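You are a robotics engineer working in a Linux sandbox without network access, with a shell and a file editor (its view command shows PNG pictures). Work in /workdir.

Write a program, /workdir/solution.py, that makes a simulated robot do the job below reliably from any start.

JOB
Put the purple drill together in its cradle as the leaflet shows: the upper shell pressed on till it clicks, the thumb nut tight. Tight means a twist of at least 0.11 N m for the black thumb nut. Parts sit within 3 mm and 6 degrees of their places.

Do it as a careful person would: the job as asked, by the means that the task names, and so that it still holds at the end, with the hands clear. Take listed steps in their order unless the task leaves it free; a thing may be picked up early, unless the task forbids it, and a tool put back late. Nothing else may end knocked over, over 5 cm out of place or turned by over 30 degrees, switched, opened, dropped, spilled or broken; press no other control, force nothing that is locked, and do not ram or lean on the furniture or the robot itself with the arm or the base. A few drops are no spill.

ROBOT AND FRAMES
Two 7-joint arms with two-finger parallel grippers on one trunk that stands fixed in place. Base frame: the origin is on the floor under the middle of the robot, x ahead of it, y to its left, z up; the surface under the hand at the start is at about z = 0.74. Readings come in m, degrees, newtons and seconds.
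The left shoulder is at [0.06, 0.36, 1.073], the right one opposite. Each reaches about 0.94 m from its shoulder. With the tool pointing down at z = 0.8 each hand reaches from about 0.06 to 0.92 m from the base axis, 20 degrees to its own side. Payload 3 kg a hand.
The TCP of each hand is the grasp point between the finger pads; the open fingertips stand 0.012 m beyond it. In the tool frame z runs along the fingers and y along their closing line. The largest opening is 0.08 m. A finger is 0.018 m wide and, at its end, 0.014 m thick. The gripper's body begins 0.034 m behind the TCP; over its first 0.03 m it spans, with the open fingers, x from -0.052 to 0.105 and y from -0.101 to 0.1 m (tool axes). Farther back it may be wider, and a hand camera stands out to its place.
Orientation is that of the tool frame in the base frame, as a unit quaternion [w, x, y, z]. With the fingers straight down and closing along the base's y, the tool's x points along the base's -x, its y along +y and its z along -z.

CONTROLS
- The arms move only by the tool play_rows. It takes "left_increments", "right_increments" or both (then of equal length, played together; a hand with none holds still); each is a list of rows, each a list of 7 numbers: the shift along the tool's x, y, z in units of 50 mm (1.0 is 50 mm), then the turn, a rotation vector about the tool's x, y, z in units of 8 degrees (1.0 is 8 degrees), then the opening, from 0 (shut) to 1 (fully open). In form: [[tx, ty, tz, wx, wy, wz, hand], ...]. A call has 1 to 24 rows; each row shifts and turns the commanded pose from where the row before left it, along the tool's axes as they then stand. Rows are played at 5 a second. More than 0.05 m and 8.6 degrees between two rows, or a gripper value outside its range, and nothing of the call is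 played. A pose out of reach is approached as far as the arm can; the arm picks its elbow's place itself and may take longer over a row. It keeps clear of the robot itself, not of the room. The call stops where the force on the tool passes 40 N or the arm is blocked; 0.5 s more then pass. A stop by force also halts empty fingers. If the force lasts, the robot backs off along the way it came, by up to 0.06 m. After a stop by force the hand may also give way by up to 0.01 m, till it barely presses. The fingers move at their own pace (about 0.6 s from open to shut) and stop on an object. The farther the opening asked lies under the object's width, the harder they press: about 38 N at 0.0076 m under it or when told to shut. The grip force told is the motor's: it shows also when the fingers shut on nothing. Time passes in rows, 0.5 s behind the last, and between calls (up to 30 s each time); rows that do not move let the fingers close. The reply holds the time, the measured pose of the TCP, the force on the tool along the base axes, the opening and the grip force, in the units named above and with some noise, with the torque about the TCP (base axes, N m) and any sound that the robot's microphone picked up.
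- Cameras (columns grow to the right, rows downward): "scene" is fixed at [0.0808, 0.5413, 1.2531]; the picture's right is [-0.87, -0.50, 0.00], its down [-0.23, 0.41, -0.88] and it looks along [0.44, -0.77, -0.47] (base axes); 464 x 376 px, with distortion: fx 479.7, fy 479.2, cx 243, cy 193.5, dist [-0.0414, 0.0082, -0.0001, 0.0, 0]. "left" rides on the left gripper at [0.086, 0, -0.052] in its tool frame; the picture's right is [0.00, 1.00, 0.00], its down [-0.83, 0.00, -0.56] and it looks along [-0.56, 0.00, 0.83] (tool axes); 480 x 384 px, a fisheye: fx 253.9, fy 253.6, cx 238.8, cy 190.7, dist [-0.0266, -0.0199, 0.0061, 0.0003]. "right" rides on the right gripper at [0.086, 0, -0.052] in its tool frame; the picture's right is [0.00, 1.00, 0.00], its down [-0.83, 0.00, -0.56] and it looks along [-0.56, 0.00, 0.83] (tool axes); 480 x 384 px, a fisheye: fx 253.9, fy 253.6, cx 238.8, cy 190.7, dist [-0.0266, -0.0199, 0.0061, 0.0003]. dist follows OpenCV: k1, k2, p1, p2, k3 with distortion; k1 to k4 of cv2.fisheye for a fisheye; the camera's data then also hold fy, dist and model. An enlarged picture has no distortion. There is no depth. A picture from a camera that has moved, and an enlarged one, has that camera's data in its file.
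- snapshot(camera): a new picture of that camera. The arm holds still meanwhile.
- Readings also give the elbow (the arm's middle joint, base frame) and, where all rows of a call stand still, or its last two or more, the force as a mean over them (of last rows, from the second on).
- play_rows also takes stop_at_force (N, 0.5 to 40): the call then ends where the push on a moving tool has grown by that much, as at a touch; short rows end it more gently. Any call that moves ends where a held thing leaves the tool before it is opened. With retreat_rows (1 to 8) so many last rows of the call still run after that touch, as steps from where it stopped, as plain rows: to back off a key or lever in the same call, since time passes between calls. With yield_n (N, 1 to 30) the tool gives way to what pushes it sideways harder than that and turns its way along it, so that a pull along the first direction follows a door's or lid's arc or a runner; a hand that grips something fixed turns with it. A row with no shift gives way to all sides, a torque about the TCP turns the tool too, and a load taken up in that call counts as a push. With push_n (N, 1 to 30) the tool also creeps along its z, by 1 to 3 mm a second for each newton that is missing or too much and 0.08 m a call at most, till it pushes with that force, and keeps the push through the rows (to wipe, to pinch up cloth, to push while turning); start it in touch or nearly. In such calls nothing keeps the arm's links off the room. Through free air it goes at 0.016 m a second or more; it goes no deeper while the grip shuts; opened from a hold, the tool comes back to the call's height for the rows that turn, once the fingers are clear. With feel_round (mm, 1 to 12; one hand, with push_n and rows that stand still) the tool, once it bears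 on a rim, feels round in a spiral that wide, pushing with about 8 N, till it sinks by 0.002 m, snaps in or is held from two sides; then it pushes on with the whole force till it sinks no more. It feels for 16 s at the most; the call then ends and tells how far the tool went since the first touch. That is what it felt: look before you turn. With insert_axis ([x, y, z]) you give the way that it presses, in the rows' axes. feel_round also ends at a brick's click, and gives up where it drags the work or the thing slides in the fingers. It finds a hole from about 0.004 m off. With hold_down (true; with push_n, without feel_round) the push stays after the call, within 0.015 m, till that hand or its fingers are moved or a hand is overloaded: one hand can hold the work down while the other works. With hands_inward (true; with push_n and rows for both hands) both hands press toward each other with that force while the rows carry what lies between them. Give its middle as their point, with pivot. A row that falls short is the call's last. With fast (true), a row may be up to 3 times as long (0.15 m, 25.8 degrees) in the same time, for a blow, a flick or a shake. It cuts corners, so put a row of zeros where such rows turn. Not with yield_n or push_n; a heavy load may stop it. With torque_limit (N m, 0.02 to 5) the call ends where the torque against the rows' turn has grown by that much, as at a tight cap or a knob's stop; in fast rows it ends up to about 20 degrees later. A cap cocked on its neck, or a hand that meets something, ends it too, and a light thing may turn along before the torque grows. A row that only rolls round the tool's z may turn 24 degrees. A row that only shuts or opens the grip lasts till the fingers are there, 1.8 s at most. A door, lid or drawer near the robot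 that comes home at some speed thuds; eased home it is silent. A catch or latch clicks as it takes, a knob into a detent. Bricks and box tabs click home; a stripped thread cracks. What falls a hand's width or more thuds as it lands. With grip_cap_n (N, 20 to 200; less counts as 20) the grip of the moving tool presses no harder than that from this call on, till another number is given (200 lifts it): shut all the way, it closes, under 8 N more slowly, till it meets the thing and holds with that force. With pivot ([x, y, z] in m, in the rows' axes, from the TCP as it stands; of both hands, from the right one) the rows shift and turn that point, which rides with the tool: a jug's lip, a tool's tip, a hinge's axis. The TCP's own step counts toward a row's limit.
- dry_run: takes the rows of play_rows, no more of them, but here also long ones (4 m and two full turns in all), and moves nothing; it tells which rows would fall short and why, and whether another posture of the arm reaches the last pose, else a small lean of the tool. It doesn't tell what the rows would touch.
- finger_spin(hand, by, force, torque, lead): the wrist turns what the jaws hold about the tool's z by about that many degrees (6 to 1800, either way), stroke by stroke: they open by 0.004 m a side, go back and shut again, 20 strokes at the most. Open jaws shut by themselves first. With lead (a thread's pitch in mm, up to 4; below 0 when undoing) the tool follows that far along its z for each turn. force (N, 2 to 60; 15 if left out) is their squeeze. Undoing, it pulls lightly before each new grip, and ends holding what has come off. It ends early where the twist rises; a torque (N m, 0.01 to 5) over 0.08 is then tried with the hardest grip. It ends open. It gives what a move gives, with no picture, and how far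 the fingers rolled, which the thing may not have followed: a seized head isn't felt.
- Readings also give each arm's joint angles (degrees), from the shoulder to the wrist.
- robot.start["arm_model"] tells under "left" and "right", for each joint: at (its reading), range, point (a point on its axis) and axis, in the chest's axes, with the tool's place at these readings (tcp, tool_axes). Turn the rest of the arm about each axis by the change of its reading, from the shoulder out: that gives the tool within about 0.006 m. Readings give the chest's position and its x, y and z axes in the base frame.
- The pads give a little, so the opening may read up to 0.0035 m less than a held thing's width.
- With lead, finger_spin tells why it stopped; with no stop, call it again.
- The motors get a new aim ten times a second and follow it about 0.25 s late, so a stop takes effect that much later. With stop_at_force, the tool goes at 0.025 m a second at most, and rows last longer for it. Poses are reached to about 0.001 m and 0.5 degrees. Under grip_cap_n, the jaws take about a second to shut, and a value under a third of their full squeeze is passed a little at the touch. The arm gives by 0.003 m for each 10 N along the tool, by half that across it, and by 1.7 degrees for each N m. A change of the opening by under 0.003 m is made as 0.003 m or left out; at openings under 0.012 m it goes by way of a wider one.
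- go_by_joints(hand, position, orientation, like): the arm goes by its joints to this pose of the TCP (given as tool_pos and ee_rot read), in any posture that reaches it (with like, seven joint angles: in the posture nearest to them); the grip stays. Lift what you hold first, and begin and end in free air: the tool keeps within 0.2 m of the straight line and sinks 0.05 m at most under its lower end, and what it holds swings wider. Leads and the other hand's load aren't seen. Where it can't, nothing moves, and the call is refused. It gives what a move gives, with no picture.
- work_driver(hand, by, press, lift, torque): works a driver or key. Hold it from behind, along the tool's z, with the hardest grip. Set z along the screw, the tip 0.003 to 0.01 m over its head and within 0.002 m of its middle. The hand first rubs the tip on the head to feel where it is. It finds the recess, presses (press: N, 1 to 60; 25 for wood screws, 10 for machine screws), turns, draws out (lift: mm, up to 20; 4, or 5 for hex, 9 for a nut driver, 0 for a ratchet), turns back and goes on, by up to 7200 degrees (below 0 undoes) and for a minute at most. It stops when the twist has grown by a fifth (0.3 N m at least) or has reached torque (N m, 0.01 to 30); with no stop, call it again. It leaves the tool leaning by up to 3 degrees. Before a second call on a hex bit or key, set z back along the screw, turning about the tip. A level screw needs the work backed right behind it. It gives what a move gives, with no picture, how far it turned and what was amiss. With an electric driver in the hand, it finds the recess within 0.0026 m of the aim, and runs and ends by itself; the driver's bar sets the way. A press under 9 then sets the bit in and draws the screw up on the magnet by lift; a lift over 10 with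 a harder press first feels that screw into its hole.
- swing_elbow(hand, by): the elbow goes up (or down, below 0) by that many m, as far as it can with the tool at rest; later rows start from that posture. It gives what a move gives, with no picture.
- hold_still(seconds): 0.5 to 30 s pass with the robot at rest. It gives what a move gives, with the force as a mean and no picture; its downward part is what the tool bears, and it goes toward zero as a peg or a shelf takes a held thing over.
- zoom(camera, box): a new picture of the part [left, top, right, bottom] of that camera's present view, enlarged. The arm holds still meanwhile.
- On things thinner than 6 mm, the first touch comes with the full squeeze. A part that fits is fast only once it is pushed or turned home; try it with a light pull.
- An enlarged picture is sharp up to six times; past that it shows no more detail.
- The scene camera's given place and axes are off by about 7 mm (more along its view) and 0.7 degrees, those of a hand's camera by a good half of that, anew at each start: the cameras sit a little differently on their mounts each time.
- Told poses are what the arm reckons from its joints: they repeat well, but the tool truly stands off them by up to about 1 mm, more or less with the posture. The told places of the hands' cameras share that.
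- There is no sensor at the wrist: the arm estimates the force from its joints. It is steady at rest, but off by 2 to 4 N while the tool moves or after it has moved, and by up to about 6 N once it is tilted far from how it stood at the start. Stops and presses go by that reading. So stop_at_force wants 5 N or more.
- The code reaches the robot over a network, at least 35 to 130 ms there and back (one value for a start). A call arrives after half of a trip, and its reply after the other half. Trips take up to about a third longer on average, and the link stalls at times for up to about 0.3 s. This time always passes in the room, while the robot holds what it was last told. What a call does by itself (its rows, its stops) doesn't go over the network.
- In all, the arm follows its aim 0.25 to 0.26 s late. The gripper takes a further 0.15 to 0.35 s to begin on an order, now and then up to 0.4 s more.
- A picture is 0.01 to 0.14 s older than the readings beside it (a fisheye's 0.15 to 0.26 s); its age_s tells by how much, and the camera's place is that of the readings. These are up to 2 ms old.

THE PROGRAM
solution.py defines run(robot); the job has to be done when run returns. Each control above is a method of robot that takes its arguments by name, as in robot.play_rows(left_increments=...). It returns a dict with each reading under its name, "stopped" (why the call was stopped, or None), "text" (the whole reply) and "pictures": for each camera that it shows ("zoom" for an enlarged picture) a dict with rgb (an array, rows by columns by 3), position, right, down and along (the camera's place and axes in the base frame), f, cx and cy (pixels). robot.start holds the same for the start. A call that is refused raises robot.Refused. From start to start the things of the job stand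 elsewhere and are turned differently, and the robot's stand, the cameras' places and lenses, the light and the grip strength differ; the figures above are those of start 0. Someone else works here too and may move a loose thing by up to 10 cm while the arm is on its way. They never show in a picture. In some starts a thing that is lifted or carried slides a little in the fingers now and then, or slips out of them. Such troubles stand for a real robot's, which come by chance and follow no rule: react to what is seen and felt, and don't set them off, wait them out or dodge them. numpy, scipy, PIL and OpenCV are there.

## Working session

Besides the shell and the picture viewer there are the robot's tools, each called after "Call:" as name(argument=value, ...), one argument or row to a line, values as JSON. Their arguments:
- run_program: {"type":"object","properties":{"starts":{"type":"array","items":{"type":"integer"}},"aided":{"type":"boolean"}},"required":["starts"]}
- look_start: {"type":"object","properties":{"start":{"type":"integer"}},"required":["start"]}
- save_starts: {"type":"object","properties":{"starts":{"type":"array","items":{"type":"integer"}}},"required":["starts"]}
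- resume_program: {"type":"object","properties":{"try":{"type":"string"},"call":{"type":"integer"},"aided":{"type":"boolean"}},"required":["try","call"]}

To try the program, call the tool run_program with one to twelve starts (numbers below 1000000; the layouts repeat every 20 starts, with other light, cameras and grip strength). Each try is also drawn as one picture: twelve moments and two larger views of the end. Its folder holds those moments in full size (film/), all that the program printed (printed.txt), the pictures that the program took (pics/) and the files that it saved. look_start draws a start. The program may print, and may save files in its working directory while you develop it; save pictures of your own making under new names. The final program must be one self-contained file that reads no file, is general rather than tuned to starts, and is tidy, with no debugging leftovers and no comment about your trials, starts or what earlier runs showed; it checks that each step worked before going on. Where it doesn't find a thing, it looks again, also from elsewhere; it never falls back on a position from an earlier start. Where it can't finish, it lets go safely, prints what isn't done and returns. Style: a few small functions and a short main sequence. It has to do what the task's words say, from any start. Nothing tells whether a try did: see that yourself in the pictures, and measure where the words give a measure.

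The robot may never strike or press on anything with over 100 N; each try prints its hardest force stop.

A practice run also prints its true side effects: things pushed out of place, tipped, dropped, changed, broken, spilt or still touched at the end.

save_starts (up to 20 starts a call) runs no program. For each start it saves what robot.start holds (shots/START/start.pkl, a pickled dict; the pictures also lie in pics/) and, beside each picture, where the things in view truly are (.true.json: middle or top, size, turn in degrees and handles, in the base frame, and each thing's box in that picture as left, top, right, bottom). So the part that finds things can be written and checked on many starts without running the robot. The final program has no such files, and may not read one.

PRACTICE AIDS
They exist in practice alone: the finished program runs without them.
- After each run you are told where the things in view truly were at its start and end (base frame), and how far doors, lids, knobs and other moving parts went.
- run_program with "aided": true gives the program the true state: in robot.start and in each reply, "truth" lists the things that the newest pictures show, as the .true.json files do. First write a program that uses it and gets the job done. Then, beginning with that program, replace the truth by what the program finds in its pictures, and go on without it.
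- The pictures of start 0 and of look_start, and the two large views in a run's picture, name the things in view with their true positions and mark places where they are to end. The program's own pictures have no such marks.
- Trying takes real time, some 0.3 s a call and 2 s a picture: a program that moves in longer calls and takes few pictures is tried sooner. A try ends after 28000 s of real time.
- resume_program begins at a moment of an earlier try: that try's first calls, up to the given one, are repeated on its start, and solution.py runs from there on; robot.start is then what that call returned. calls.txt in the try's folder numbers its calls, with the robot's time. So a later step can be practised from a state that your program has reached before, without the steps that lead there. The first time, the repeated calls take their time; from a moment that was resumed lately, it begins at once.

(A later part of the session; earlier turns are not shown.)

Call:
run_program(
  starts=[101,104,105,108,111,112,113,114,116,117,118,119],
)

```text
start 101: the program ran to its end; ended at 1150 s after 727 calls; force stops 0; side effects: none; picture: runs/033_start101/film.png
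truly, at the start (base frame, m): drill motor middle [0.449, -0.163, 0.758], turned 41.0 degrees; drill gearbox middle [0.732, -0.201, 0.762], turned -99.0 degrees; trigger switch middle [0.642, -0.271, 0.752], turned 113.0 degrees; speed control board middle [0.647, -0.34, 0.751], turned -12.0 degrees; contact block middle [0.878, -0.2, 0.751], turned -73.0 degrees; work light middle [0.713, -0.088, 0.75], turned 98.0 degrees; direction slider middle [0.583, -0.123, 0.769], turned -100.0 degrees; bit holder middle [0.518, -0.016, 0.746], turned -115.0 degrees; upper drill shell middle [0.683, 0.216, 0.755], turned 89.0 degrees; black thumb nut middle [0.551, -0.374, 0.749], turned 149.0 degrees; lower drill shell middle [0.671, 0.047, 0.79], turned -90.0 degrees; slider stand middle [0.583, -0.123, 0.752], turned -100.0 degrees; battery cell middle [0.588, 0.443, 0.766], turned 90.0 degrees; battery cell middle [0.642, 0.443, 0.766], turned 90.0 degrees; cell stand middle [0.615, 0.47, 0.748], turned -90.0 degrees; purple drill leaflet middle [0.923, 0.087, 0.873], turned -90.0 degrees
truly, at the end (base frame, m): drill motor middle [0.741, 0.071, 0.779], turned -90.0 degrees; drill gearbox middle [0.741, -0.031, 0.779], turned -90.0 degrees; trigger switch middle [0.686, 0.038, 0.779], turned -90.0 degrees; speed control board middle [0.638, 0.064, 0.779], turned -90.0 degrees; contact block middle [0.582, 0.058, 0.779], turned -90.0 degrees; work light middle [0.593, 0.01, 0.779], turned -90.0 degrees; direction slider middle [0.71, 0.046, 0.779], turned 90.0 degrees; bit holder middle [0.593, 0.069, 0.806], turned -90.0 degrees; upper drill shell middle [0.671, 0.047, 0.794], turned -90.0 degrees; black thumb nut middle [0.593, 0.093, 0.822], turned 72.0 degrees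; battery cell middle [0.588, 0.443, 0.766], turned 90.0 degrees; battery cell middle [0.588, 0.497, 0.766], turned 90.0 degrees; cell stand middle [0.615, 0.47, 0.748], turned -90.0 degrees; battery cell middle [0.642, 0.443, 0.766], turned 90.0 degrees; battery cell middle [0.642, 0.497, 0.766], turned 90.0 degrees; battery case middle [0.65, 0.637, 0.761], turned -90.0 degrees
The drill is together.

start 104: the program ran to its end; ended at 1273 s after 787 calls; force stops 0; side effects: none; picture: runs/033_start104/film.png
truly, at the start (base frame, m): drill motor middle [0.743, -0.134, 0.758], turned 151.0 degrees; drill gearbox middle [0.83, -0.199, 0.762], turned 87.0 degrees; trigger switch middle [0.529, -0.144, 0.752], turned 17.0 degrees; speed control board middle [0.569, 0.076, 0.751], turned -127.0 degrees; contact block middle [0.447, -0.115, 0.751], turned -119.0 degrees; work light middle [0.645, -0.09, 0.75], turned 135.0 degrees; direction slider middle [0.544, -0.061, 0.769], turned -114.0 degrees; bit holder middle [0.626, -0.222, 0.746], turned -115.0 degrees; upper drill shell middle [0.71, 0.271, 0.755], turned -140.0 degrees; black thumb nut middle [0.685, -0.305, 0.749], turned 126.0 degrees; battery cell middle [0.638, 0.443, 0.766], turned 90.0 degrees; battery cell middle [0.692, 0.443, 0.766], turned 90.0 degrees; lower drill shell middle [0.72, 0.047, 0.79], turned -90.0 degrees; battery cell middle [0.638, 0.497, 0.766], turned 90.0 degrees; cell stand middle [0.665, 0.47, 0.748], turned -90.0 degrees; battery cell middle [0.692, 0.497, 0.766], turned 90.0 degrees
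truly, at the end (base frame, m): drill motor middle [0.791, 0.07, 0.779], turned -90.0 degrees; drill gearbox middle [0.79, -0.031, 0.779], turned -90.0 degrees; trigger switch middle [0.736, 0.037, 0.779], turned -90.0 degrees; speed control board middle [0.689, 0.065, 0.779], turned 90.0 degrees; contact block middle [0.633, 0.059, 0.779], turned -91.0 degrees; work light middle [0.642, 0.012, 0.779], turned -91.0 degrees; direction slider middle [0.76, 0.045, 0.779], turned -90.0 degrees; bit holder middle [0.643, 0.071, 0.806], turned -90.0 degrees; upper drill shell middle [0.721, 0.047, 0.794], turned -91.0 degrees; black thumb nut middle [0.643, 0.093, 0.822], turned 34.0 degrees; battery cell middle [0.638, 0.443, 0.766], turned 90.0 degrees; battery cell middle [0.638, 0.497, 0.766], turned 90.0 degrees; cell stand middle [0.665, 0.47, 0.748], turned -90.0 degrees; battery cell middle [0.692, 0.443, 0.766], turned 90.0 degrees; battery cell middle [0.692, 0.497, 0.766], turned 90.0 degrees
Mishap: the left arm was stopped: stopped in row 2 (left hand): the held thing left the tool; the commanded pose is now the measured one
The drill is together.

start 105: the program ran to its end; ended at 1100 s after 671 calls; force stops 0; side effects: none; picture: runs/033_start105/film.png
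truly, at the start (base frame, m): drill motor middle [0.622, -0.204, 0.758], turned -175.0 degrees; drill gearbox middle [0.783, -0.172, 0.762], turned -108.0 degrees; trigger switch middle [0.489, 0.003, 0.752], turned -45.0 degrees; speed control board middle [0.486, -0.096, 0.751], turned 91.0 degrees; contact block middle [0.683, -0.413, 0.751], turned -100.0 degrees; work light middle [0.449, -0.183, 0.75], turned -44.0 degrees; direction slider middle [0.617, -0.116, 0.769], turned -126.0 degrees; bit holder middle [0.776, -0.312, 0.746], turned 35.0 degrees; upper drill shell middle [0.681, 0.254, 0.755], turned 11.0 degrees; black thumb nut middle [0.848, -0.288, 0.749], turned 75.0 degrees; slider stand middle [0.617, -0.116, 0.752], turned -126.0 degrees; lower drill shell middle [0.67, 0.047, 0.79], turned -90.0 degrees; battery cell middle [0.588, 0.443, 0.766], turned 90.0 degrees
truly, at the end (base frame, m): drill motor middle [0.741, 0.071, 0.779], turned -90.0 degrees; drill gearbox middle [0.74, -0.031, 0.779], turned -90.0 degrees; trigger switch middle [0.685, 0.038, 0.779], turned -90.0 degrees; speed control board middle [0.638, 0.066, 0.779], turned -90.0 degrees; contact block middle [0.582, 0.061, 0.779], turned -91.0 degrees; work light middle [0.592, 0.013, 0.779], turned -91.0 degrees; direction slider middle [0.71, 0.046, 0.779], turned -91.0 degrees; bit holder middle [0.593, 0.071, 0.806], turned -90.0 degrees; upper drill shell middle [0.67, 0.048, 0.794], turned -90.0 degrees; black thumb nut middle [0.592, 0.094, 0.822], turned -18.0 degrees; battery cell middle [0.588, 0.443, 0.766], turned 90.0 degrees; battery cell middle [0.588, 0.497, 0.766], turned 90.0 degrees; cell stand middle [0.615, 0.47, 0.748], turned -90.0 degrees;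 battery cell middle [0.642, 0.443, 0.766], turned 90.0 degrees; battery cell middle [0.642, 0.497, 0.766], turned 90.0 degrees; battery case middle [0.65, 0.638, 0.761], turned -90.0 degrees
Mishap: the gearbox is not where it was
The drill is together.

start 108: the program ran to its end; ended at 1165 s after 751 calls; force stops 0; side effects: none; picture: runs/033_start108/film.png
truly, at the start (base frame, m): drill motor middle [0.385, -0.15, 0.758], turned -178.0 degrees; drill gearbox middle [0.695, -0.128, 0.762], turned 100.0 degrees; trigger switch middle [0.573, -0.19, 0.752], turned -102.0 degrees; speed control board middle [0.62, -0.295, 0.751], turned 83.0 degrees; contact block middle [0.454, -0.23, 0.751], turned 7.0 degrees; work light middle [0.767, -0.162, 0.75], turned -63.0 degrees; direction slider middle [0.521, -0.033, 0.769], turned -79.0 degrees; bit holder middle [0.804, -0.218, 0.746], turned 161.0 degrees; upper drill shell middle [0.551, 0.24, 0.755], turned -3.0 degrees; black thumb nut middle [0.623, -0.075, 0.749], turned 67.0 degrees; slider stand middle [0.521, -0.033, 0.752], turned -79.0 degrees; lower drill shell middle [0.67, 0.047, 0.79], turned -90.0 degrees; battery cell middle [0.642, 0.443, 0.766], turned 90.0 degrees; battery cell middle [0.588, 0.443, 0.766], turned 90.0 degrees; battery cover middle [0.755, 0.47, 0.776], turned -90.0 degrees; cell stand middle [0.615, 0.47, 0.748], turned -90.0 degrees
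truly, at the end (base frame, m): drill motor middle [0.74, 0.072, 0.779], turned -90.0 degrees; drill gearbox middle [0.74, -0.03, 0.779], turned -90.0 degrees; trigger switch middle [0.685, 0.038, 0.779], turned -90.0 degrees; speed control board middle [0.638, 0.065, 0.779], turned -90.0 degrees; contact block middle [0.581, 0.059, 0.779], turned -89.0 degrees; work light middle [0.592, 0.011, 0.779], turned -90.0 degrees; direction slider middle [0.71, 0.046, 0.779], turned -89.0 degrees; bit holder middle [0.592, 0.07, 0.806], turned -90.0 degrees; upper drill shell middle [0.67, 0.047, 0.794], turned -90.0 degrees; black thumb nut middle [0.591, 0.093, 0.822], turned 54.0 degrees; battery cell middle [0.588, 0.443, 0.766], turned 90.0 degrees; battery cell middle [0.588, 0.497, 0.766], turned 90.0 degrees; cell stand middle [0.615, 0.47, 0.748], turned -90.0 degrees; battery cell middle [0.642, 0.443, 0.766], turned 90.0 degrees; battery cell middle [0.642, 0.497, 0.766], turned 90.0 degrees; battery case middle [0.65, 0.638, 0.761], turned -90.0 degrees
Mishap: the right arm was stopped: stopped in row 5 (right hand): the held thing left the tool; the commanded pose is now the measured one
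Mishap: the speed board is not where it was
The drill is together.

start 111: the program ran to its end; ended at 1420 s after 868 calls; force stops 0; side effects: none; picture: runs/033_start111/film.png
truly, at the start (base frame, m): drill motor middle [0.698, -0.234, 0.758], turned -64.0 degrees; drill gearbox middle [0.79, -0.336, 0.762], turned -97.0 degrees; trigger switch middle [0.486, -0.379, 0.752], turned -153.0 degrees; speed control board middle [0.833, -0.076, 0.751], turned -18.0 degrees; contact block middle [0.81, 0.103, 0.751], turned 134.0 degrees; work light middle [0.393, -0.394, 0.75], turned -161.0 degrees; direction slider middle [0.564, -0.167, 0.769], turned -95.0 degrees; bit holder middle [0.809, -0.466, 0.746], turned 167.0 degrees; upper drill shell middle [0.674, 0.158, 0.755], turned -12.0 degrees; black thumb nut middle [0.82, -0.152, 0.749], turned 95.0 degrees; battery cell middle [0.588, 0.343, 0.766], turned 90.0 degrees; slider stand middle [0.564, -0.167, 0.752], turned -95.0 degrees; battery cell middle [0.642, 0.343, 0.766], turned 90.0 degrees; lower drill shell middle [0.671, -0.053, 0.79], turned -90.0 degrees; battery cell middle [0.588, 0.397, 0.766], turned 90.0 degrees; cell stand middle [0.615, 0.37, 0.748], turned -90.0 degrees
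truly, at the end (base frame, m): drill motor middle [0.74, -0.029, 0.779], turned -90.0 degrees; drill gearbox middle [0.741, -0.13, 0.779], turned -90.0 degrees; trigger switch middle [0.685, -0.062, 0.779], turned -90.0 degrees; speed control board middle [0.638, -0.034, 0.779], turned 91.0 degrees; contact block middle [0.582, -0.041, 0.779], turned -90.0 degrees; work light middle [0.592, -0.089, 0.779], turned -90.0 degrees; direction slider middle [0.71, -0.053, 0.779], turned 90.0 degrees; bit holder middle [0.592, -0.03, 0.806], turned -90.0 degrees; upper drill shell middle [0.67, -0.052, 0.794], turned -90.0 degrees; black thumb nut middle [0.591, -0.007, 0.822], turned 114.0 degrees; battery cell middle [0.588, 0.397, 0.766], turned 90.0 degrees; battery cell middle [0.588, 0.343, 0.766], turned 90.0 degrees; battery cell middle [0.642, 0.397, 0.766], turned 90.0 degrees; cell stand middle [0.615, 0.37, 0.748], turned -90.0 degrees; battery cell middle [0.642, 0.343, 0.766], turned 90.0 degrees; battery case middle [0.65, 0.538, 0.761], turned -90.0 degrees
Mishap: the speed board is not where it was
The drill is together.

start 112: the program ran to its end; ended at 1456 s after 850 calls; force stops 0; side effects: none; picture: runs/033_start112/film.png
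truly, at the start (base frame, m): drill motor middle [0.745, -0.158, 0.758], turned 87.0 degrees; drill gearbox middle [0.889, -0.326, 0.762], turned 7.0 degrees; trigger switch middle [0.697, -0.321, 0.752], turned -38.0 degrees; speed control board middle [0.587, -0.175, 0.751], turned -161.0 degrees; contact block middle [0.509, -0.236, 0.751], turned 153.0 degrees; work light middle [0.865, -0.134, 0.75], turned -144.0 degrees; direction slider middle [0.565, -0.086, 0.769], turned -64.0 degrees; bit holder middle [0.857, -0.419, 0.746], turned -180.0 degrees; upper drill shell middle [0.733, 0.167, 0.755], turned -82.0 degrees; black thumb nut middle [0.64, -0.015, 0.749], turned -159.0 degrees; slider stand middle [0.565, -0.086, 0.752], turned -64.0 degrees
truly, at the end (base frame, m): drill motor middle [0.84, 0.021, 0.779], turned -90.0 degrees; drill gearbox middle [0.84, -0.08, 0.779], turned -90.0 degrees; trigger switch middle [0.785, -0.012, 0.779], turned -90.0 degrees; speed control board middle [0.738, 0.015, 0.779], turned 90.0 degrees; contact block middle [0.682, 0.01, 0.779], turned -90.0 degrees; work light middle [0.692, -0.039, 0.779], turned -90.0 degrees; direction slider middle [0.81, -0.004, 0.779], turned -90.0 degrees; bit holder middle [0.692, 0.02, 0.806], turned -90.0 degrees; upper drill shell middle [0.77, -0.003, 0.794], turned -90.0 degrees; black thumb nut middle [0.692, 0.043, 0.822], turned -78.0 degrees; battery cell middle [0.688, 0.447, 0.766], turned 90.0 degrees; battery cell middle [0.688, 0.393, 0.766], turned 90.0 degrees
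Mishap: the fingers did not meet the work light
Mishap: the right arm was stopped: stopped in row 2 (right hand): the held thing left the tool; the commanded pose is now the measured one
Mishap: the right arm was stopped: stopped in row 4 (right hand): the held thing left the tool; the commanded pose is now the measured one
The drill is together.

start 113: the program ran to its end; ended at 1242 s after 819 calls; force stops 0; side effects: none; picture: runs/033_start113/film.png
truly, at the start (base frame, m): drill motor middle [0.759, 0.023, 0.758], turned 71.0 degrees; drill gearbox middle [0.664, -0.354, 0.762], turned -108.0 degrees; trigger switch middle [0.436, -0.106, 0.752], turned 12.0 degrees; speed control board middle [0.486, -0.371, 0.751], turned 126.0 degrees; contact block middle [0.708, -0.241, 0.751], turned 45.0 degrees; work light middle [0.732, -0.517, 0.75], turned 43.0 degrees; direction slider middle [0.529, -0.272, 0.769], turned -86.0 degrees; bit holder middle [0.575, -0.478, 0.746], turned 10.0 degrees; upper drill shell middle [0.531, 0.079, 0.755], turned -92.0 degrees; black thumb nut middle [0.762, -0.321, 0.749], turned 36.0 degrees; battery cell middle [0.592, 0.293, 0.766], turned 90.0 degrees; battery cover middle [0.705, 0.32, 0.776], turned -90.0 degrees; battery cell middle [0.538, 0.293, 0.766], turned 90.0 degrees; slider stand middle [0.529, -0.272, 0.752], turned -86.0 degrees; battery cell middle [0.592, 0.347, 0.766], turned 90.0 degrees; cell stand middle [0.565, 0.32, 0.748], turned -90.0 degrees
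truly, at the end (base frame, m): drill motor middle [0.691, -0.079, 0.779], turned -90.0 degrees; drill gearbox middle [0.69, -0.181, 0.779], turned -90.0 degrees; trigger switch middle [0.635, -0.112, 0.779], turned -91.0 degrees; speed control board middle [0.589, -0.085, 0.779], turned 90.0 degrees; contact block middle [0.532, -0.091, 0.779], turned -90.0 degrees; work light middle [0.542, -0.139, 0.779], turned -91.0 degrees; direction slider middle [0.66, -0.104, 0.779], turned -90.0 degrees; bit holder middle [0.543, -0.08, 0.806], turned -91.0 degrees; upper drill shell middle [0.621, -0.103, 0.794], turned -90.0 degrees; black thumb nut middle [0.543, -0.056, 0.822], turned 133.0 degrees; battery cell middle [0.538, 0.347, 0.766], turned 90.0 degrees; battery cell middle [0.538, 0.293, 0.766], turned 90.0 degrees; battery case middle [0.6, 0.488, 0.761], turned -90.0 degrees; battery cell middle [0.592, 0.347, 0.766], turned 90.0 degrees; battery cell middle [0.538, 0.633, 0.766], turned 90.0 degrees; cell stand middle [0.565, 0.32, 0.748], turned -90.0 degrees
Mishap: the right arm was stopped: stopped in row 7 (right hand): the held thing left the tool; the commanded pose is now the measured one
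The drill is together.

start 114: the program ran to its end; ended at 1088 s after 713 calls; force stops 0; side effects: none; picture: runs/033_start114/film.png
truly, at the start (base frame, m): drill motor middle [0.84, -0.227, 0.758], turned -169.0 degrees; drill gearbox middle [0.812, -0.339, 0.762], turned -41.0 degrees; trigger switch middle [0.52, -0.365, 0.752], turned 39.0 degrees; speed control board middle [0.533, -0.235, 0.751], turned 110.0 degrees; contact block middle [0.693, -0.205, 0.751], turned -86.0 degrees; work light middle [0.641, -0.2, 0.75], turned -59.0 degrees; direction slider middle [0.497, -0.122, 0.769], turned -96.0 degrees; bit holder middle [0.697, -0.357, 0.746], turned 19.0 degrees; upper drill shell middle [0.72, 0.176, 0.755], turned 23.0 degrees; black thumb nut middle [0.633, -0.244, 0.749], turned -178.0 degrees; slider stand middle [0.497, -0.122, 0.752], turned -96.0 degrees; lower drill shell middle [0.721, -0.053, 0.79], turned -90.0 degrees; battery cell middle [0.638, 0.343, 0.766], turned 90.0 degrees; battery cell middle [0.692, 0.343, 0.766], turned 90.0 degrees
truly, at the end (base frame, m): drill motor middle [0.791, -0.029, 0.779], turned -91.0 degrees; drill gearbox middle [0.79, -0.131, 0.779], turned -90.0 degrees; trigger switch middle [0.735, -0.062, 0.779], turned -91.0 degrees; speed control board middle [0.689, -0.034, 0.779], turned -91.0 degrees; contact block middle [0.632, -0.04, 0.779], turned -91.0 degrees; work light middle [0.642, -0.088, 0.779], turned -90.0 degrees; direction slider middle [0.76, -0.054, 0.779], turned -90.0 degrees; bit holder middle [0.643, -0.029, 0.806], turned -91.0 degrees; upper drill shell middle [0.721, -0.053, 0.794], turned -91.0 degrees; black thumb nut middle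 [0.643, -0.006, 0.822], turned 83.0 degrees; battery cell middle [0.638, 0.397, 0.766], turned 90.0 degrees; battery cell middle [0.638, 0.343, 0.766], turned 90.0 degrees; battery cell middle [0.692, 0.397, 0.766], turned 90.0 degrees; cell stand middle [0.665, 0.37, 0.748], turned -90.0 degrees; battery cell middle [0.692, 0.343, 0.766], turned 90.0 degrees; battery case middle [0.7, 0.537, 0.761], turned -90.0 degrees
The drill is together.

start 116: the program ran to its end; ended at 1137 s after 708 calls; force stops 0; side effects: none; picture: runs/033_start116/film.png
truly, at the start (base frame, m): drill motor middle [0.725, -0.295, 0.758], turned -153.0 degrees; drill gearbox middle [0.885, -0.329, 0.762], turned -12.0 degrees; trigger switch middle [0.493, -0.271, 0.752], turned -77.0 degrees; speed control board middle [0.838, -0.05, 0.751], turned 158.0 degrees; contact block middle [0.508, -0.035, 0.751], turned -72.0 degrees; work light middle [0.598, -0.422, 0.75], turned -47.0 degrees; direction slider middle [0.509, -0.157, 0.769], turned -71.0 degrees; bit holder middle [0.81, -0.143, 0.746], turned -100.0 degrees; upper drill shell middle [0.692, 0.221, 0.755], turned -78.0 degrees; black thumb nut middle [0.751, -0.127, 0.749], turned 93.0 degrees; slider stand middle [0.509, -0.157, 0.752], turned -71.0 degrees; lower drill shell middle [0.671, -0.003, 0.79], turned -90.0 degrees; battery cell middle [0.642, 0.393, 0.766], turned 90.0 degrees; battery cell middle [0.588, 0.393, 0.766], turned 90.0 degrees; battery cover middle [0.755, 0.42, 0.776], turned -90.0 degrees; purple drill leaflet middle [0.974, -0.04, 0.873], turned -90.0 degrees
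truly, at the end (base frame, m): drill motor middle [0.74, 0.021, 0.779], turned -89.0 degrees; drill gearbox middle [0.741, -0.08, 0.779], turned -90.0 degrees; trigger switch middle [0.685, -0.012, 0.779], turned -90.0 degrees; speed control board middle [0.639, 0.015, 0.779], turned -90.0 degrees; contact block middle [0.582, 0.008, 0.779], turned -90.0 degrees; work light middle [0.593, -0.04, 0.779], turned -90.0 degrees; direction slider middle [0.71, -0.003, 0.779], turned 90.0 degrees; bit holder middle [0.592, 0.019, 0.806], turned -89.0 degrees; upper drill shell middle [0.671, -0.003, 0.794], turned -90.0 degrees; black thumb nut middle [0.592, 0.043, 0.822], turned -88.0 degrees; battery cell middle [0.588, 0.447, 0.766], turned 90.0 degrees; battery cell middle [0.588, 0.393, 0.766], turned 90.0 degrees; cell stand middle [0.615, 0.42, 0.748], turned -90.0 degrees; battery cell middle [0.642, 0.447, 0.766], turned 90.0 degrees; battery cell middle [0.642, 0.393, 0.766], turned 90.0 degrees; battery case middle [0.65, 0.588, 0.761], turned -90.0 degrees
The drill is together.

start 117: the program ran to its end; ended at 1214 s after 777 calls; force stops 0; side effects: none; picture: runs/033_start117/film.png
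truly, at the start (base frame, m): drill motor middle [0.486, -0.381, 0.758], turned 165.0 degrees; drill gearbox middle [0.719, -0.334, 0.762], turned -118.0 degrees; trigger switch middle [0.647, -0.449, 0.752], turned -148.0 degrees; speed control board middle [0.798, -0.166, 0.751], turned 142.0 degrees; contact block middle [0.517, -0.03, 0.751], turned 94.0 degrees; work light middle [0.695, -0.227, 0.75], turned -125.0 degrees; direction slider middle [0.638, -0.186, 0.769], turned -98.0 degrees; bit holder middle [0.611, -0.269, 0.746], turned 90.0 degrees; upper drill shell middle [0.644, 0.17, 0.755], turned -138.0 degrees; black thumb nut middle [0.617, -0.333, 0.749], turned 109.0 degrees; lower drill shell middle [0.671, -0.053, 0.79], turned -90.0 degrees; slider stand middle [0.638, -0.186, 0.752], turned -98.0 degrees; battery cell middle [0.588, 0.343, 0.766], turned 90.0 degrees; battery cell middle [0.642, 0.343, 0.766], turned 90.0 degrees; cell stand middle [0.615, 0.37, 0.748], turned -90.0 degrees; battery cell middle [0.588, 0.397, 0.766], turned 90.0 degrees
truly, at the end (base frame, m): drill motor middle [0.741, -0.03, 0.779], turned -90.0 degrees; drill gearbox middle [0.74, -0.131, 0.779], turned -90.0 degrees; trigger switch middle [0.686, -0.063, 0.779], turned -90.0 degrees; speed control board middle [0.639, -0.036, 0.779], turned -91.0 degrees; contact block middle [0.582, -0.041, 0.779], turned -90.0 degrees; work light middle [0.593, -0.09, 0.779], turned -90.0 degrees; direction slider middle [0.71, -0.054, 0.779], turned 90.0 degrees; bit holder middle [0.593, -0.031, 0.806], turned -90.0 degrees; upper drill shell middle [0.671, -0.053, 0.794], turned -90.0 degrees; black thumb nut middle [0.593, -0.007, 0.822], turned 3.0 degrees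; battery cell middle [0.588, 0.397, 0.766], turned 90.0 degrees; battery cell middle [0.588, 0.343, 0.766], turned 90.0 degrees; battery cell middle [0.642, 0.397, 0.766], turned 90.0 degrees; cell stand middle [0.615, 0.37, 0.748], turned -90.0 degrees; battery cell middle [0.642, 0.343, 0.766], turned 90.0 degrees; battery case middle [0.65, 0.538, 0.761], turned -90.0 degrees
Mishap: the direction slider has slid too far in the fingers
The drill is together.

start 118: the program ran to its end; ended at 1258 s after 722 calls; force stops 0; side effects: none; picture: runs/033_start118/film.png
truly, at the start (base frame, m): drill motor middle [0.505, 0.034, 0.758], turned -46.0 degrees; drill gearbox middle [0.765, -0.36, 0.762], turned 45.0 degrees; trigger switch middle [0.716, -0.174, 0.752], turned -173.0 degrees; speed control board middle [0.822, 0.064, 0.751], turned 80.0 degrees; contact block middle [0.58, -0.254, 0.751], turned 168.0 degrees; work light middle [0.806, 0.017, 0.75], turned 105.0 degrees; direction slider middle [0.583, -0.078, 0.769], turned -86.0 degrees; bit holder middle [0.622, -0.409, 0.746], turned 67.0 degrees; upper drill shell middle [0.657, 0.26, 0.755], turned 142.0 degrees; black thumb nut middle [0.467, -0.114, 0.749], turned 156.0 degrees; slider stand middle [0.583, -0.078, 0.752], turned -86.0 degrees; battery cell middle [0.588, 0.443, 0.766], turned 90.0 degrees; battery cell middle [0.642, 0.443, 0.766], turned 90.0 degrees; lower drill shell middle [0.671, 0.047, 0.79], turned -90.0 degrees; battery cell middle [0.588, 0.497, 0.766], turned 90.0 degrees; cell stand middle [0.615, 0.47, 0.748], turned -90.0 degrees
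truly, at the end (base frame, m): drill motor middle [0.74, 0.072, 0.779], turned -90.0 degrees; drill gearbox middle [0.74, -0.03, 0.779], turned -90.0 degrees; trigger switch middle [0.685, 0.038, 0.779], turned -90.0 degrees; speed control board middle [0.638, 0.065, 0.779], turned 90.0 degrees; contact block middle [0.582, 0.059, 0.779], turned -90.0 degrees; work light middle [0.592, 0.01, 0.779], turned -90.0 degrees; direction slider middle [0.71, 0.046, 0.779], turned -91.0 degrees; bit holder middle [0.592, 0.069, 0.806], turned -90.0 degrees; upper drill shell middle [0.671, 0.047, 0.794], turned -90.0 degrees; black thumb nut middle [0.592, 0.093, 0.822], turned 70.0 degrees; battery cell middle [0.588, 0.443, 0.766], turned 90.0 degrees; battery cell middle [0.588, 0.497, 0.766], turned 90.0 degrees; cell stand middle [0.615, 0.47, 0.748], turned -90.0 degrees; battery cell middle [0.642, 0.443, 0.766], turned 90.0 degrees; battery cell middle [0.642, 0.497, 0.766], turned 90.0 degrees; battery case middle [0.65, 0.637, 0.761], turned -90.0 degrees
The drill is together.

start 119: the program ran to its end; ended at 1286 s after 777 calls; force stops 0; side effects: none; picture: runs/033_start119/film.png
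truly, at the start (base frame, m): drill motor middle [0.429, -0.273, 0.758], turned 106.0 degrees; drill gearbox middle [0.866, -0.05, 0.762], turned 86.0 degrees; trigger switch middle [0.681, -0.266, 0.752], turned 133.0 degrees; speed control board middle [0.743, -0.343, 0.751], turned -129.0 degrees; contact block middle [0.473, -0.142, 0.751], turned -179.0 degrees; work light middle [0.577, 0.015, 0.75], turned -116.0 degrees; direction slider middle [0.509, -0.058, 0.769], turned -112.0 degrees; bit holder middle [0.833, -0.226, 0.746], turned 128.0 degrees; upper drill shell middle [0.635, 0.215, 0.755], turned 142.0 degrees; black thumb nut middle [0.667, -0.132, 0.749], turned 179.0 degrees; battery cell middle [0.638, 0.393, 0.766], turned 90.0 degrees; lower drill shell middle [0.721, -0.003, 0.79], turned -90.0 degrees; battery cell middle [0.692, 0.393, 0.766], turned 90.0 degrees; slider stand middle [0.509, -0.058, 0.752], turned -112.0 degrees; battery cell middle [0.638, 0.447, 0.766], turned 90.0 degrees; cell stand middle [0.665, 0.42, 0.748], turned -90.0 degrees
truly, at the end (base frame, m): drill motor middle [0.79, 0.021, 0.779], turned -91.0 degrees; drill gearbox middle [0.79, -0.08, 0.779], turned -90.0 degrees; trigger switch middle [0.735, -0.012, 0.779], turned -91.0 degrees; speed control board middle [0.688, 0.015, 0.779], turned 90.0 degrees; contact block middle [0.631, 0.01, 0.779], turned -90.0 degrees; work light middle [0.642, -0.039, 0.779], turned -91.0 degrees; direction slider middle [0.76, -0.004, 0.779], turned -90.0 degrees; bit holder middle [0.642, 0.021, 0.806], turned -90.0 degrees; upper drill shell middle [0.72, -0.003, 0.794], turned -90.0 degrees; black thumb nut middle [0.642, 0.044, 0.822], turned 103.0 degrees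; battery cell middle [0.638, 0.447, 0.766], turned 90.0 degrees; battery cell middle [0.638, 0.393, 0.766], turned 90.0 degrees; cell stand middle [0.665, 0.42, 0.748], turned -90.0 degrees; battery cell middle [0.692, 0.447, 0.766], turned 90.0 degrees; battery cell middle [0.692, 0.393, 0.766], turned 90.0 degrees
Mishap: the fingers did not close on the motor
The drill is together.
```

```bash
cd /workdir; cp -r src src_bak7; ./sm 033 | sed 's/ upset [A-Za-z]*//g; s/the \(left\|right\) arm was stopped: //g' | cut -c1-700; for s in 101 104 105 108 111 112 113 114 116 117 118 119; do echo -n "$s snap:$(grep -c snap runs/033_start$s/log.txt) crack:$(grep -ci 'crack\|strip' runs/033_start$s/log.txt) "; grep TEXT runs/033_start$s/log.txt | tail -1 | cut -c1-210; done
```

```text
== 033_start101 #282 hold27 SLID [ 0.4 -0.   1.2 -0.1 -3.4  0.1] trigger switch shift 1.79 | #377 hold41 SLID [-0.5 -0.   3.  -0.2 -0.5 -0. ] speed board shift 2.16 | #434 plan right cost 66 pitch -30 roll 0 w 38 open 50 lift 0 set down  | END 727 1364s
== 033_start104 #147 hold6 SLID [ 0.3 -0.2  1.  -3.1 -2.5  0. ] gearbox shift 2.84 | #318 the held thing left the tool | FOUND trigger switch tilt 0 | #432 hold44 SLID [ 0.2 -0.1  2.1 -0.7 -0.2  0.1] direction slider shift 1.82 | #618 touch | #621 hold73 SLID [-0.6  0.   0.6  0.4  4.1 -0.5] upper shell shift 3.2 | #754 inspect91 thumb nut [ 2.5  0.4  3.9 -0.5 -0.6  0.2] 0.58 NOTSIT | END 787 1479s
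== 033_start105 #135 the gearbox is not where it was | FOUND gearbox tilt 0 | #244 hold18 SLID [-0.1 -0.7  1.6 -3.7  0.4 -0.3] motor shift 1.47 | #332 touch | #378 hold40 SLID [-0.8  0.   3.6  0.2 -0.3 -0.1] speed board shift 2.78 | END 671 1443s
== 033_start108 #347 the held thing left the tool | FOUND speed board tilt 90 | #377 the speed board is not where it was | FOUND speed board tilt 0 | END 751 1490s
== 033_start111 #125 plan right cost 69 pitch -24 roll 0 w 40 open 52 lift 0 set down  | #130 the speed board is not where it was | FOUND speed board tilt 0 | #161 plan left cost 94 pitch -24 roll 0 w 0 open 0 lift 0 drag  | FOUND speed board tilt 0 | #528 inspect51 speed board [-0.2 -2.   2.  -1.7 -0.9  0.1] 0.85 NOTSIT | #533 touch | FOUND work light tilt 0 | END 868 1746s
== 033_start112 #125 plan right cost 42 pitch 24 roll 9 w 0 open 0 lift 0 drag  | #130 the fingers did not meet the work light | FOUND work light tilt 0 | #267 the held thing left the tool | FOUND motor tilt 0 | #329 plan left cost 75 pitch 6 roll -18 w 36 open 44 lift 17 seat  | #526 the held thing left the tool | FOUND work light tilt 0 | END 850 1862s
== 033_start113 #180 the held thing left the tool | FOUND gearbox tilt 10 | #487 inspect62 speed board [ 0.2 -1.8  2.  -1.9  0.6  0.1] 0.82 NOTSIT | #492 touch | #607 touch | END 819 1543s
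== 033_start114 #489 touch | #494 touch | #499 touch | #559 touch | #562 hold71 SLID [ 0.3 -0.   0.4 -0.2 -2.5 -0.4] upper shell shift 2.45 | END 713 1370s
== 033_start116 #372 plan right cost 65 pitch -24 roll 0 w 40 open 52 lift 0 set down  | #442 inspect53 speed board [ 0.4 -2.6  2.  -1.7  0.1  0.6] 0.79 NOTSIT | #447 touch | END 708 1423s
== 033_start117 #150 hold8 SLID [-0.7  0.  -0.3  0.1  4.   0.1] gearbox shift 2.81 | #301 hold29 SLID [ 2.2 -0.1  2.9 -0.2 -4.8  0.1] direction slider shift 3.0 | #301 the direction slider has slid too far in the fingers | FOUND direction slider tilt 0 | #626 hold75 SLID [ 0.1  0.   1.3  0.1  4.7 -0.6] upper shell shift 2.94 | #699 touch | END 777 1455s
== 033_start118 #160 plan right cost 55 pitch -24 roll 0 w 0 open 0 lift 0 drag  | FOUND work light tilt 0 | END 722 1541s
== 033_start119 #125 plan right cost 72 pitch -36 roll 0 w 0 open 0 lift 0 drag  | FOUND gearbox tilt 0 | #249 the fingers did not close on the motor | FOUND motor tilt 0 | #472 inspect47 speed board [ 0.5 -2.5  1.6 -1.7  0.4  0.2] 0.78 NOTSIT | #477 touch | END 777 1721s
101 snap:1 crack:0       TEXT fingers rolled: 354.0 | strokes: 5 | stopped: the twist at the wrist rose to the torque asked for
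104 snap:1 crack:0       TEXT fingers rolled: 354.0 | strokes: 5 | stopped: the twist at the wrist rose to the torque asked for
105 snap:1 crack:0       TEXT fingers rolled: 355.0 | strokes: 5 | stopped: the twist at the wrist rose to the torque asked for
108 snap:1 crack:0       TEXT fingers rolled: 354.0 | strokes: 5 | stopped: the twist at the wrist rose to the torque asked for
111 snap:1 crack:0       TEXT fingers rolled: 354.0 | strokes: 5 | stopped: the twist at the wrist rose to the torque asked for
112 snap:1 crack:0       TEXT fingers rolled: 360.0 | strokes: 6 | stopped: the twist at the wrist rose to the torque asked for
113 snap:1 crack:0       TEXT fingers rolled: 369.0 | strokes: 5 | stopped: the twist at the wrist rose to the torque asked for
114 snap:1 crack:0       TEXT fingers rolled: 354.0 | strokes: 5 | stopped: the twist at the wrist rose to the torque asked for
116 snap:1 crack:0       TEXT fingers rolled: 369.0 | strokes: 5 | stopped: the twist at the wrist rose to the torque asked for
117 snap:1 crack:0       TEXT fingers rolled: 354.0 | strokes: 5 | stopped: the twist at the wrist rose to the torque asked for
118 snap:1 crack:0       TEXT fingers rolled: 354.0 | strokes: 5 | stopped: the twist at the wrist rose to the torque asked for
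119 snap:1 crack:0       TEXT fingers rolled: 345.0 | strokes: 5 | stopped: the twist at the wrist rose to the torque asked for
```

View /workdir/runs/033_start112/film.png

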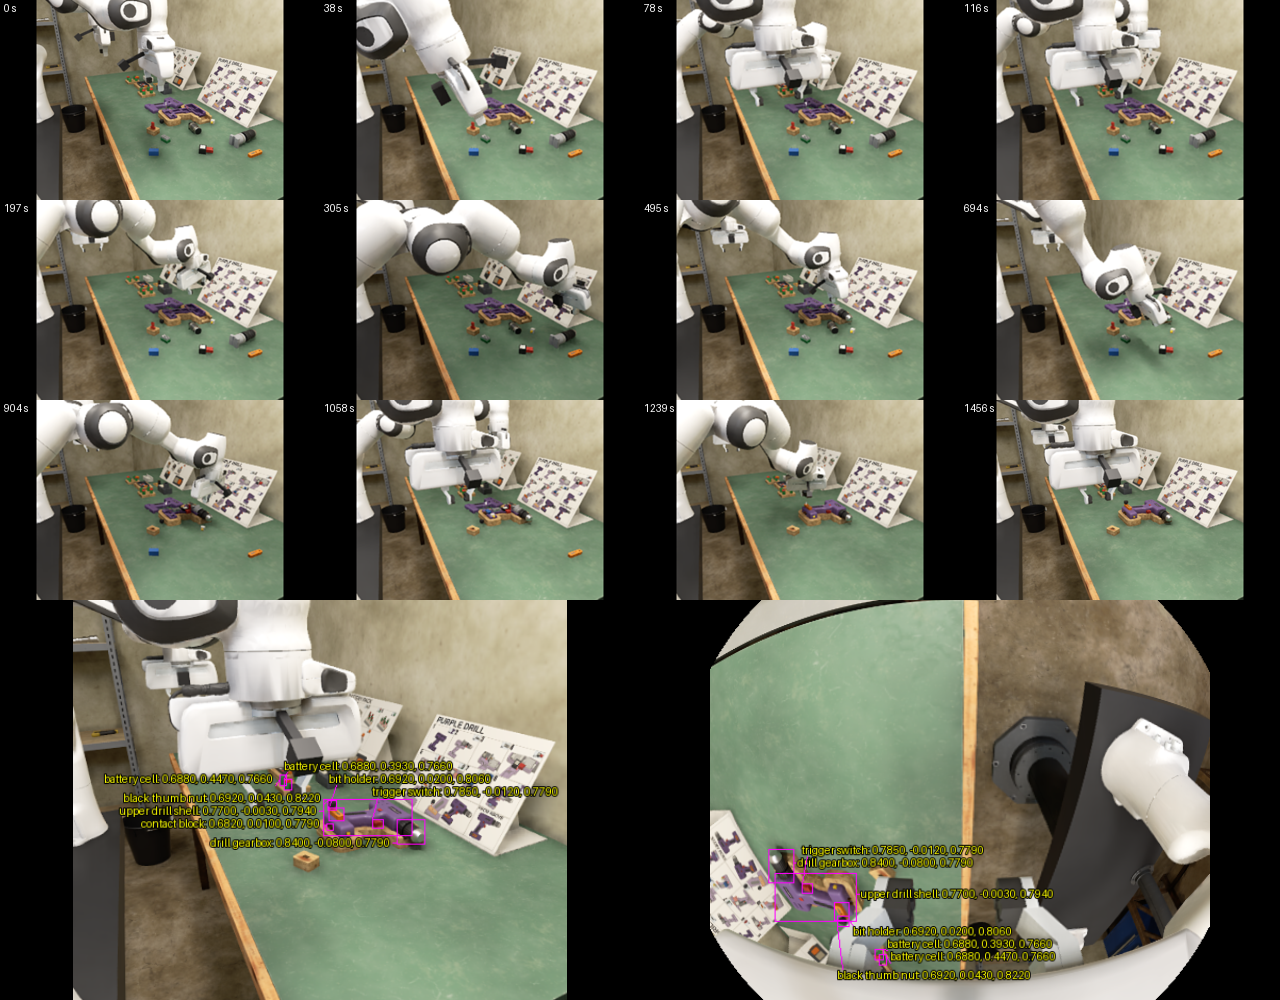

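```bash
cd /workdir && cat src/[a-f]_*.py > tmp/clean.py && python - <<'EOF'
import ast,re,collections
s=open('tmp/clean.py').read(); t=ast.parse(s)
names=collections.Counter(re.findall(r'[A-Za-z_]\w*',s))
defs=[n.name for n in ast.walk(t) if isinstance(n,(ast.FunctionDef,ast.ClassDef))]+[a.asname or a.name for n in ast.walk(t) if isinstance(n,(ast.Import,ast.ImportFrom)) for a in n.names]+[x.id for n in t.body if isinstance(n,ast.Assign) for g in n.targets for x in ast.walk(g) if isinstance(x,ast.Name)]
print('unused',[d for d in defs if names[d]<2])
for f in ast.walk(t):
    if isinstance(f,ast.FunctionDef):
        loads={x.id for x in ast.walk(f) if isinstance(x,ast.Name) and isinstance(x.ctx,ast.Load)}
        u=[x.id for x in ast.walk(f) if isinstance(x,ast.Name) and isinstance(x.ctx,ast.Store) and x.id not in loads and x.id!='_']+[a.arg for a in f.args.args if a.arg not in loads and a.arg!='self']
        if u: print(f.name,u)
        if f.end_lineno-f.lineno>24: print('long',f.name,f.end_lineno-f.lineno)
L=s.split('\n'); print(len(L),[(i+1,len(l)) for i,l in enumerate(L) if len(l)>120])
for i,l in enumerate(L):
    if l.startswith('# ----'): print(i+1,[bool(x) for x in L[i-3:i]],l[-25:])
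EOF
./mk
```

```text
unused ['run']
long drill_parts 29
1716 [(257, 123), (362, 121), (364, 122), (474, 124), (579, 122), (655, 124), (661, 123), (687, 128), (1043, 124), (1099, 125), (1100, 125), (1126, 121), (1145, 128), (1172, 124), (1201, 122), (1218, 125), (1229, 125), (1311, 121), (1382, 122), (1392, 128), (1547, 124), (1595, 124), (1709, 122)]
25 [True, False, False] ---------------- geometry
216 [True, False, False] --------------- the drill
376 [True, False, False] ---------------- pictures
725 [True, True, False] -------------------- arms
903 [True, False, False] --------------- the bench
1141 [True, False, False] --------- choosing a grip
1417 [True, False, False] ----------- moving a part
1544 [True, False, False] ---------- seating a part
1656 [True, False, False] ------- closing the drill
```

```bash
cd /workdir && sed -i '1i\\' src/d_arm.py && cat src/[a-f]_*.py > tmp/clean.py && awk 'length>120 {print NR": "$0}' tmp/clean.py
```

```text
257: TRIGGER = Shape(crisp=[('black', box(-14, 14, -16, 16, -12, 12), 1.1), ('red', box(13, 38.6, -8.2, 13.1, -6.4, 6.4), 1.4)],
362:              [Grip((0, 0, 9.8), 0, 18.2, (8.5,), 0, 11), Grip((5, 0, 9.8), 90, 26, (15, 12), 15, 9)], flips=((180, 0),)),
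364:              [Grip((0, 0, 10.7), 0, 20.2, (5,), 0, 18), Grip((0, 0, 10.7), 90, 38, (17, 12), 10, 12)], flips=((0, 180),)),
474:     prior = block_diag(turn, turn, np.eye(6)) / np.r_[slack, [4, 4, 4, 0.5, 0.5, 0.5] if calibrate else [1e-6] * 6][:, None]
579:         """The colour maps for this shape, without what the other things account for, and undecided where they hide it."""
655:         maps.append(cv2.GaussianBlur(cv2.dilate(np.maximum(0, across - 3 * along) / (across + faint), near), (0, 0), scale))
661:     points, tangents = (values[::len(values) // 50 + 1] for values in shape.edges_from(moved(inv(pose), view.pose[:3, 3])))
687:     """The poses that fit a shape which may lie anyhow, the best first. The first chart is from above, the others at a slant."""
1044:             matches = search(LOWER_SHELL, [self.upright(LOWER_SHELL)], self.charts(views), [], slack=(6, 6, 8, 0.3, 0.3, 5))
1100:         views = [self.look_down(arm, place, reach + 10, 250), *(self.look_at(arm, around, yaw, 28, 215) for yaw in (110, 0))]
1101:         poses = recognise(part.shape, rests, self.charts(views), self.solids(part), [] if part.pose is None else [part.pose])
1127:     """Correct the camera's place on the hand by its views of the lower shell. Returns the shell's pose and the merit."""
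1146: RELEASE_LEANS = np.array([DOWN @ frame(ry=pitch) @ frame(rx=roll) for pitch in range(-24, 73, 3) for roll in range(-30, 31, 6)])
1173:         for flip, pitch, roll, depth, slide in product((0, 180), range(-30, 31, 6), range(-24, 25, 6), grip.depths, slides):
1202:     """The most nearly upright way to put the part down from this grip: its cost, its pose over height 0, and the fall."""
1219:     for line in level + [moved(frame(0, 0, 0, *axis * roll), np.cross(axis, up)) for axis in level for roll in (0, -22, 22)]:
1230:             held = pinch(part.shape, square @ frame(x, 0, tip - 9 * np.sin(np.radians(abs(pitch))), ry=pitch) @ frame(z=-12))
1312:     """The plan, ending at a free place: as nearly upright as it can, and so that the part is easy to seat from there."""
1383:     """The best thing to do with the part: take it to its seat if it may go there, or to a free place, or drag it free."""
1393:         direct = cheapest(plans, lambda plan: seating(bench, taking(bench, plan, part, part.pose, points), part, points), limit)
1548:     """The plan, with its goal corrected by what the camera sees of the lower shell when the empty hand is over the seat."""
1596:     return any(norm(off[:2]) < 2.5 and -2.5 < off[2] < proud + 2 and norm(off[3:5]) < 5 and abs(off[5]) < 8 for off in offs)
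1710:              ('put on the bit holder', place, holder), ('put on the thumb nut', place, nut), ('tighten it', tighten, nut)]
```

```bash
cd /workdir && python - <<'EOF'
import glob,re,collections,numpy as np
D=collections.defaultdict(list)
for f in glob.glob('runs/03[23]*/log.txt')+glob.glob('runs/029*/log.txt'):
    L=open(f).read().split('\n')
    for i,l in enumerate(L):
        if 'held vs plan' in l:
            F=[x for x in L[max(0,i-12):i] if ' moved ' in x and 'LOWER' not in x][-3:]
            if len(F)==3: D[F[-1].split()[2]].append(([float(x.split()[-1]) for x in F],f[5:17],F[-1].split()[0]))
for k,v in D.items():
    v.sort(key=lambda x:x[0][2]); print(k,len(v),np.median([x[0] for x in v],axis=0),v[:3])
EOF
```

```text
LIGHT 38 [0.75 0.72 0.73] [([0.72, 0.65, 0.66], '033_start113', '#549'), ([0.69, 0.66, 0.67], '032_start21/', '#751'), ([0.71, 0.63, 0.67], '033_start114', '#439')]
GEARBOX 50 [0.55  0.545 0.55 ] [([0.5, 0.47, 0.47], '032_start21/', '#262'), ([0.49, 0.47, 0.48], '033_start112', '#223'), ([0.49, 0.48, 0.48], '033_start118', '#208')]
MOTOR 43 [0.66 0.66 0.66] [([0.62, 0.57, 0.57], '032_start28/', '#328'), ([0.55, 0.57, 0.57], '033_start112', '#312'), ([0.61, 0.58, 0.58], '032_start39/', '#256')]
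TRIGGER 33 [0.78 0.75 0.75] [([0.7, 0.65, 0.65], '033_start104', '#384'), ([0.7, 0.67, 0.67], '029_start26/', '#226'), ([0.74, 0.69, 0.69], '033_start114', '#298')]
SLIDER 30 [0.62 0.53 0.55] [([0.55, 0.48, 0.49], '032_start28/', '#433'), ([0.63, 0.49, 0.51], '029_start32/', '#375'), ([0.57, 0.5, 0.52], '033_start112', '#438')]
BOARD 40 [0.78  0.775 0.78 ] [([0.39, 0.39, 0.4], '029_start36/', '#427'), ([0.44, 0.47, 0.47], '029_start36/', '#476'), ([0.71, 0.61, 0.61], '033_start111', '#458')]
CONTACTS 39 [0.72 0.74 0.75] [([0.69, 0.68, 0.68], '032_start28/', '#691'), ([0.59, 0.63, 0.69], '033_start111', '#672'), ([0.54, 0.6, 0.7], '033_start114', '#479')]
UPPER_SHELL 31 [0.84 0.81 0.81] [([0.37, 0.32, 0.44], '032_start21/', '#930'), ([0.67, 0.57, 0.57], '032_start29/', '#786'), ([0.48, 0.46, 0.63], '032_start35/', '#1043')]
HOLDER 34 [0.83 0.83 0.83] [([0.8, 0.76, 0.76], '032_start34/', '#924'), ([0.78, 0.77, 0.77], '032_start25/', '#880'), ([0.79, 0.77, 0.77], '032_start25/', '#1050')]
NUT 44 [0.585 0.56  0.58 ] [([0.52, 0.47, 0.49], '032_start29/', '#1030'), ([0.64, 0.51, 0.52], '033_start116', '#651'), ([0.58, 0.51, 0.52], '029_start22/', '#569')]
```

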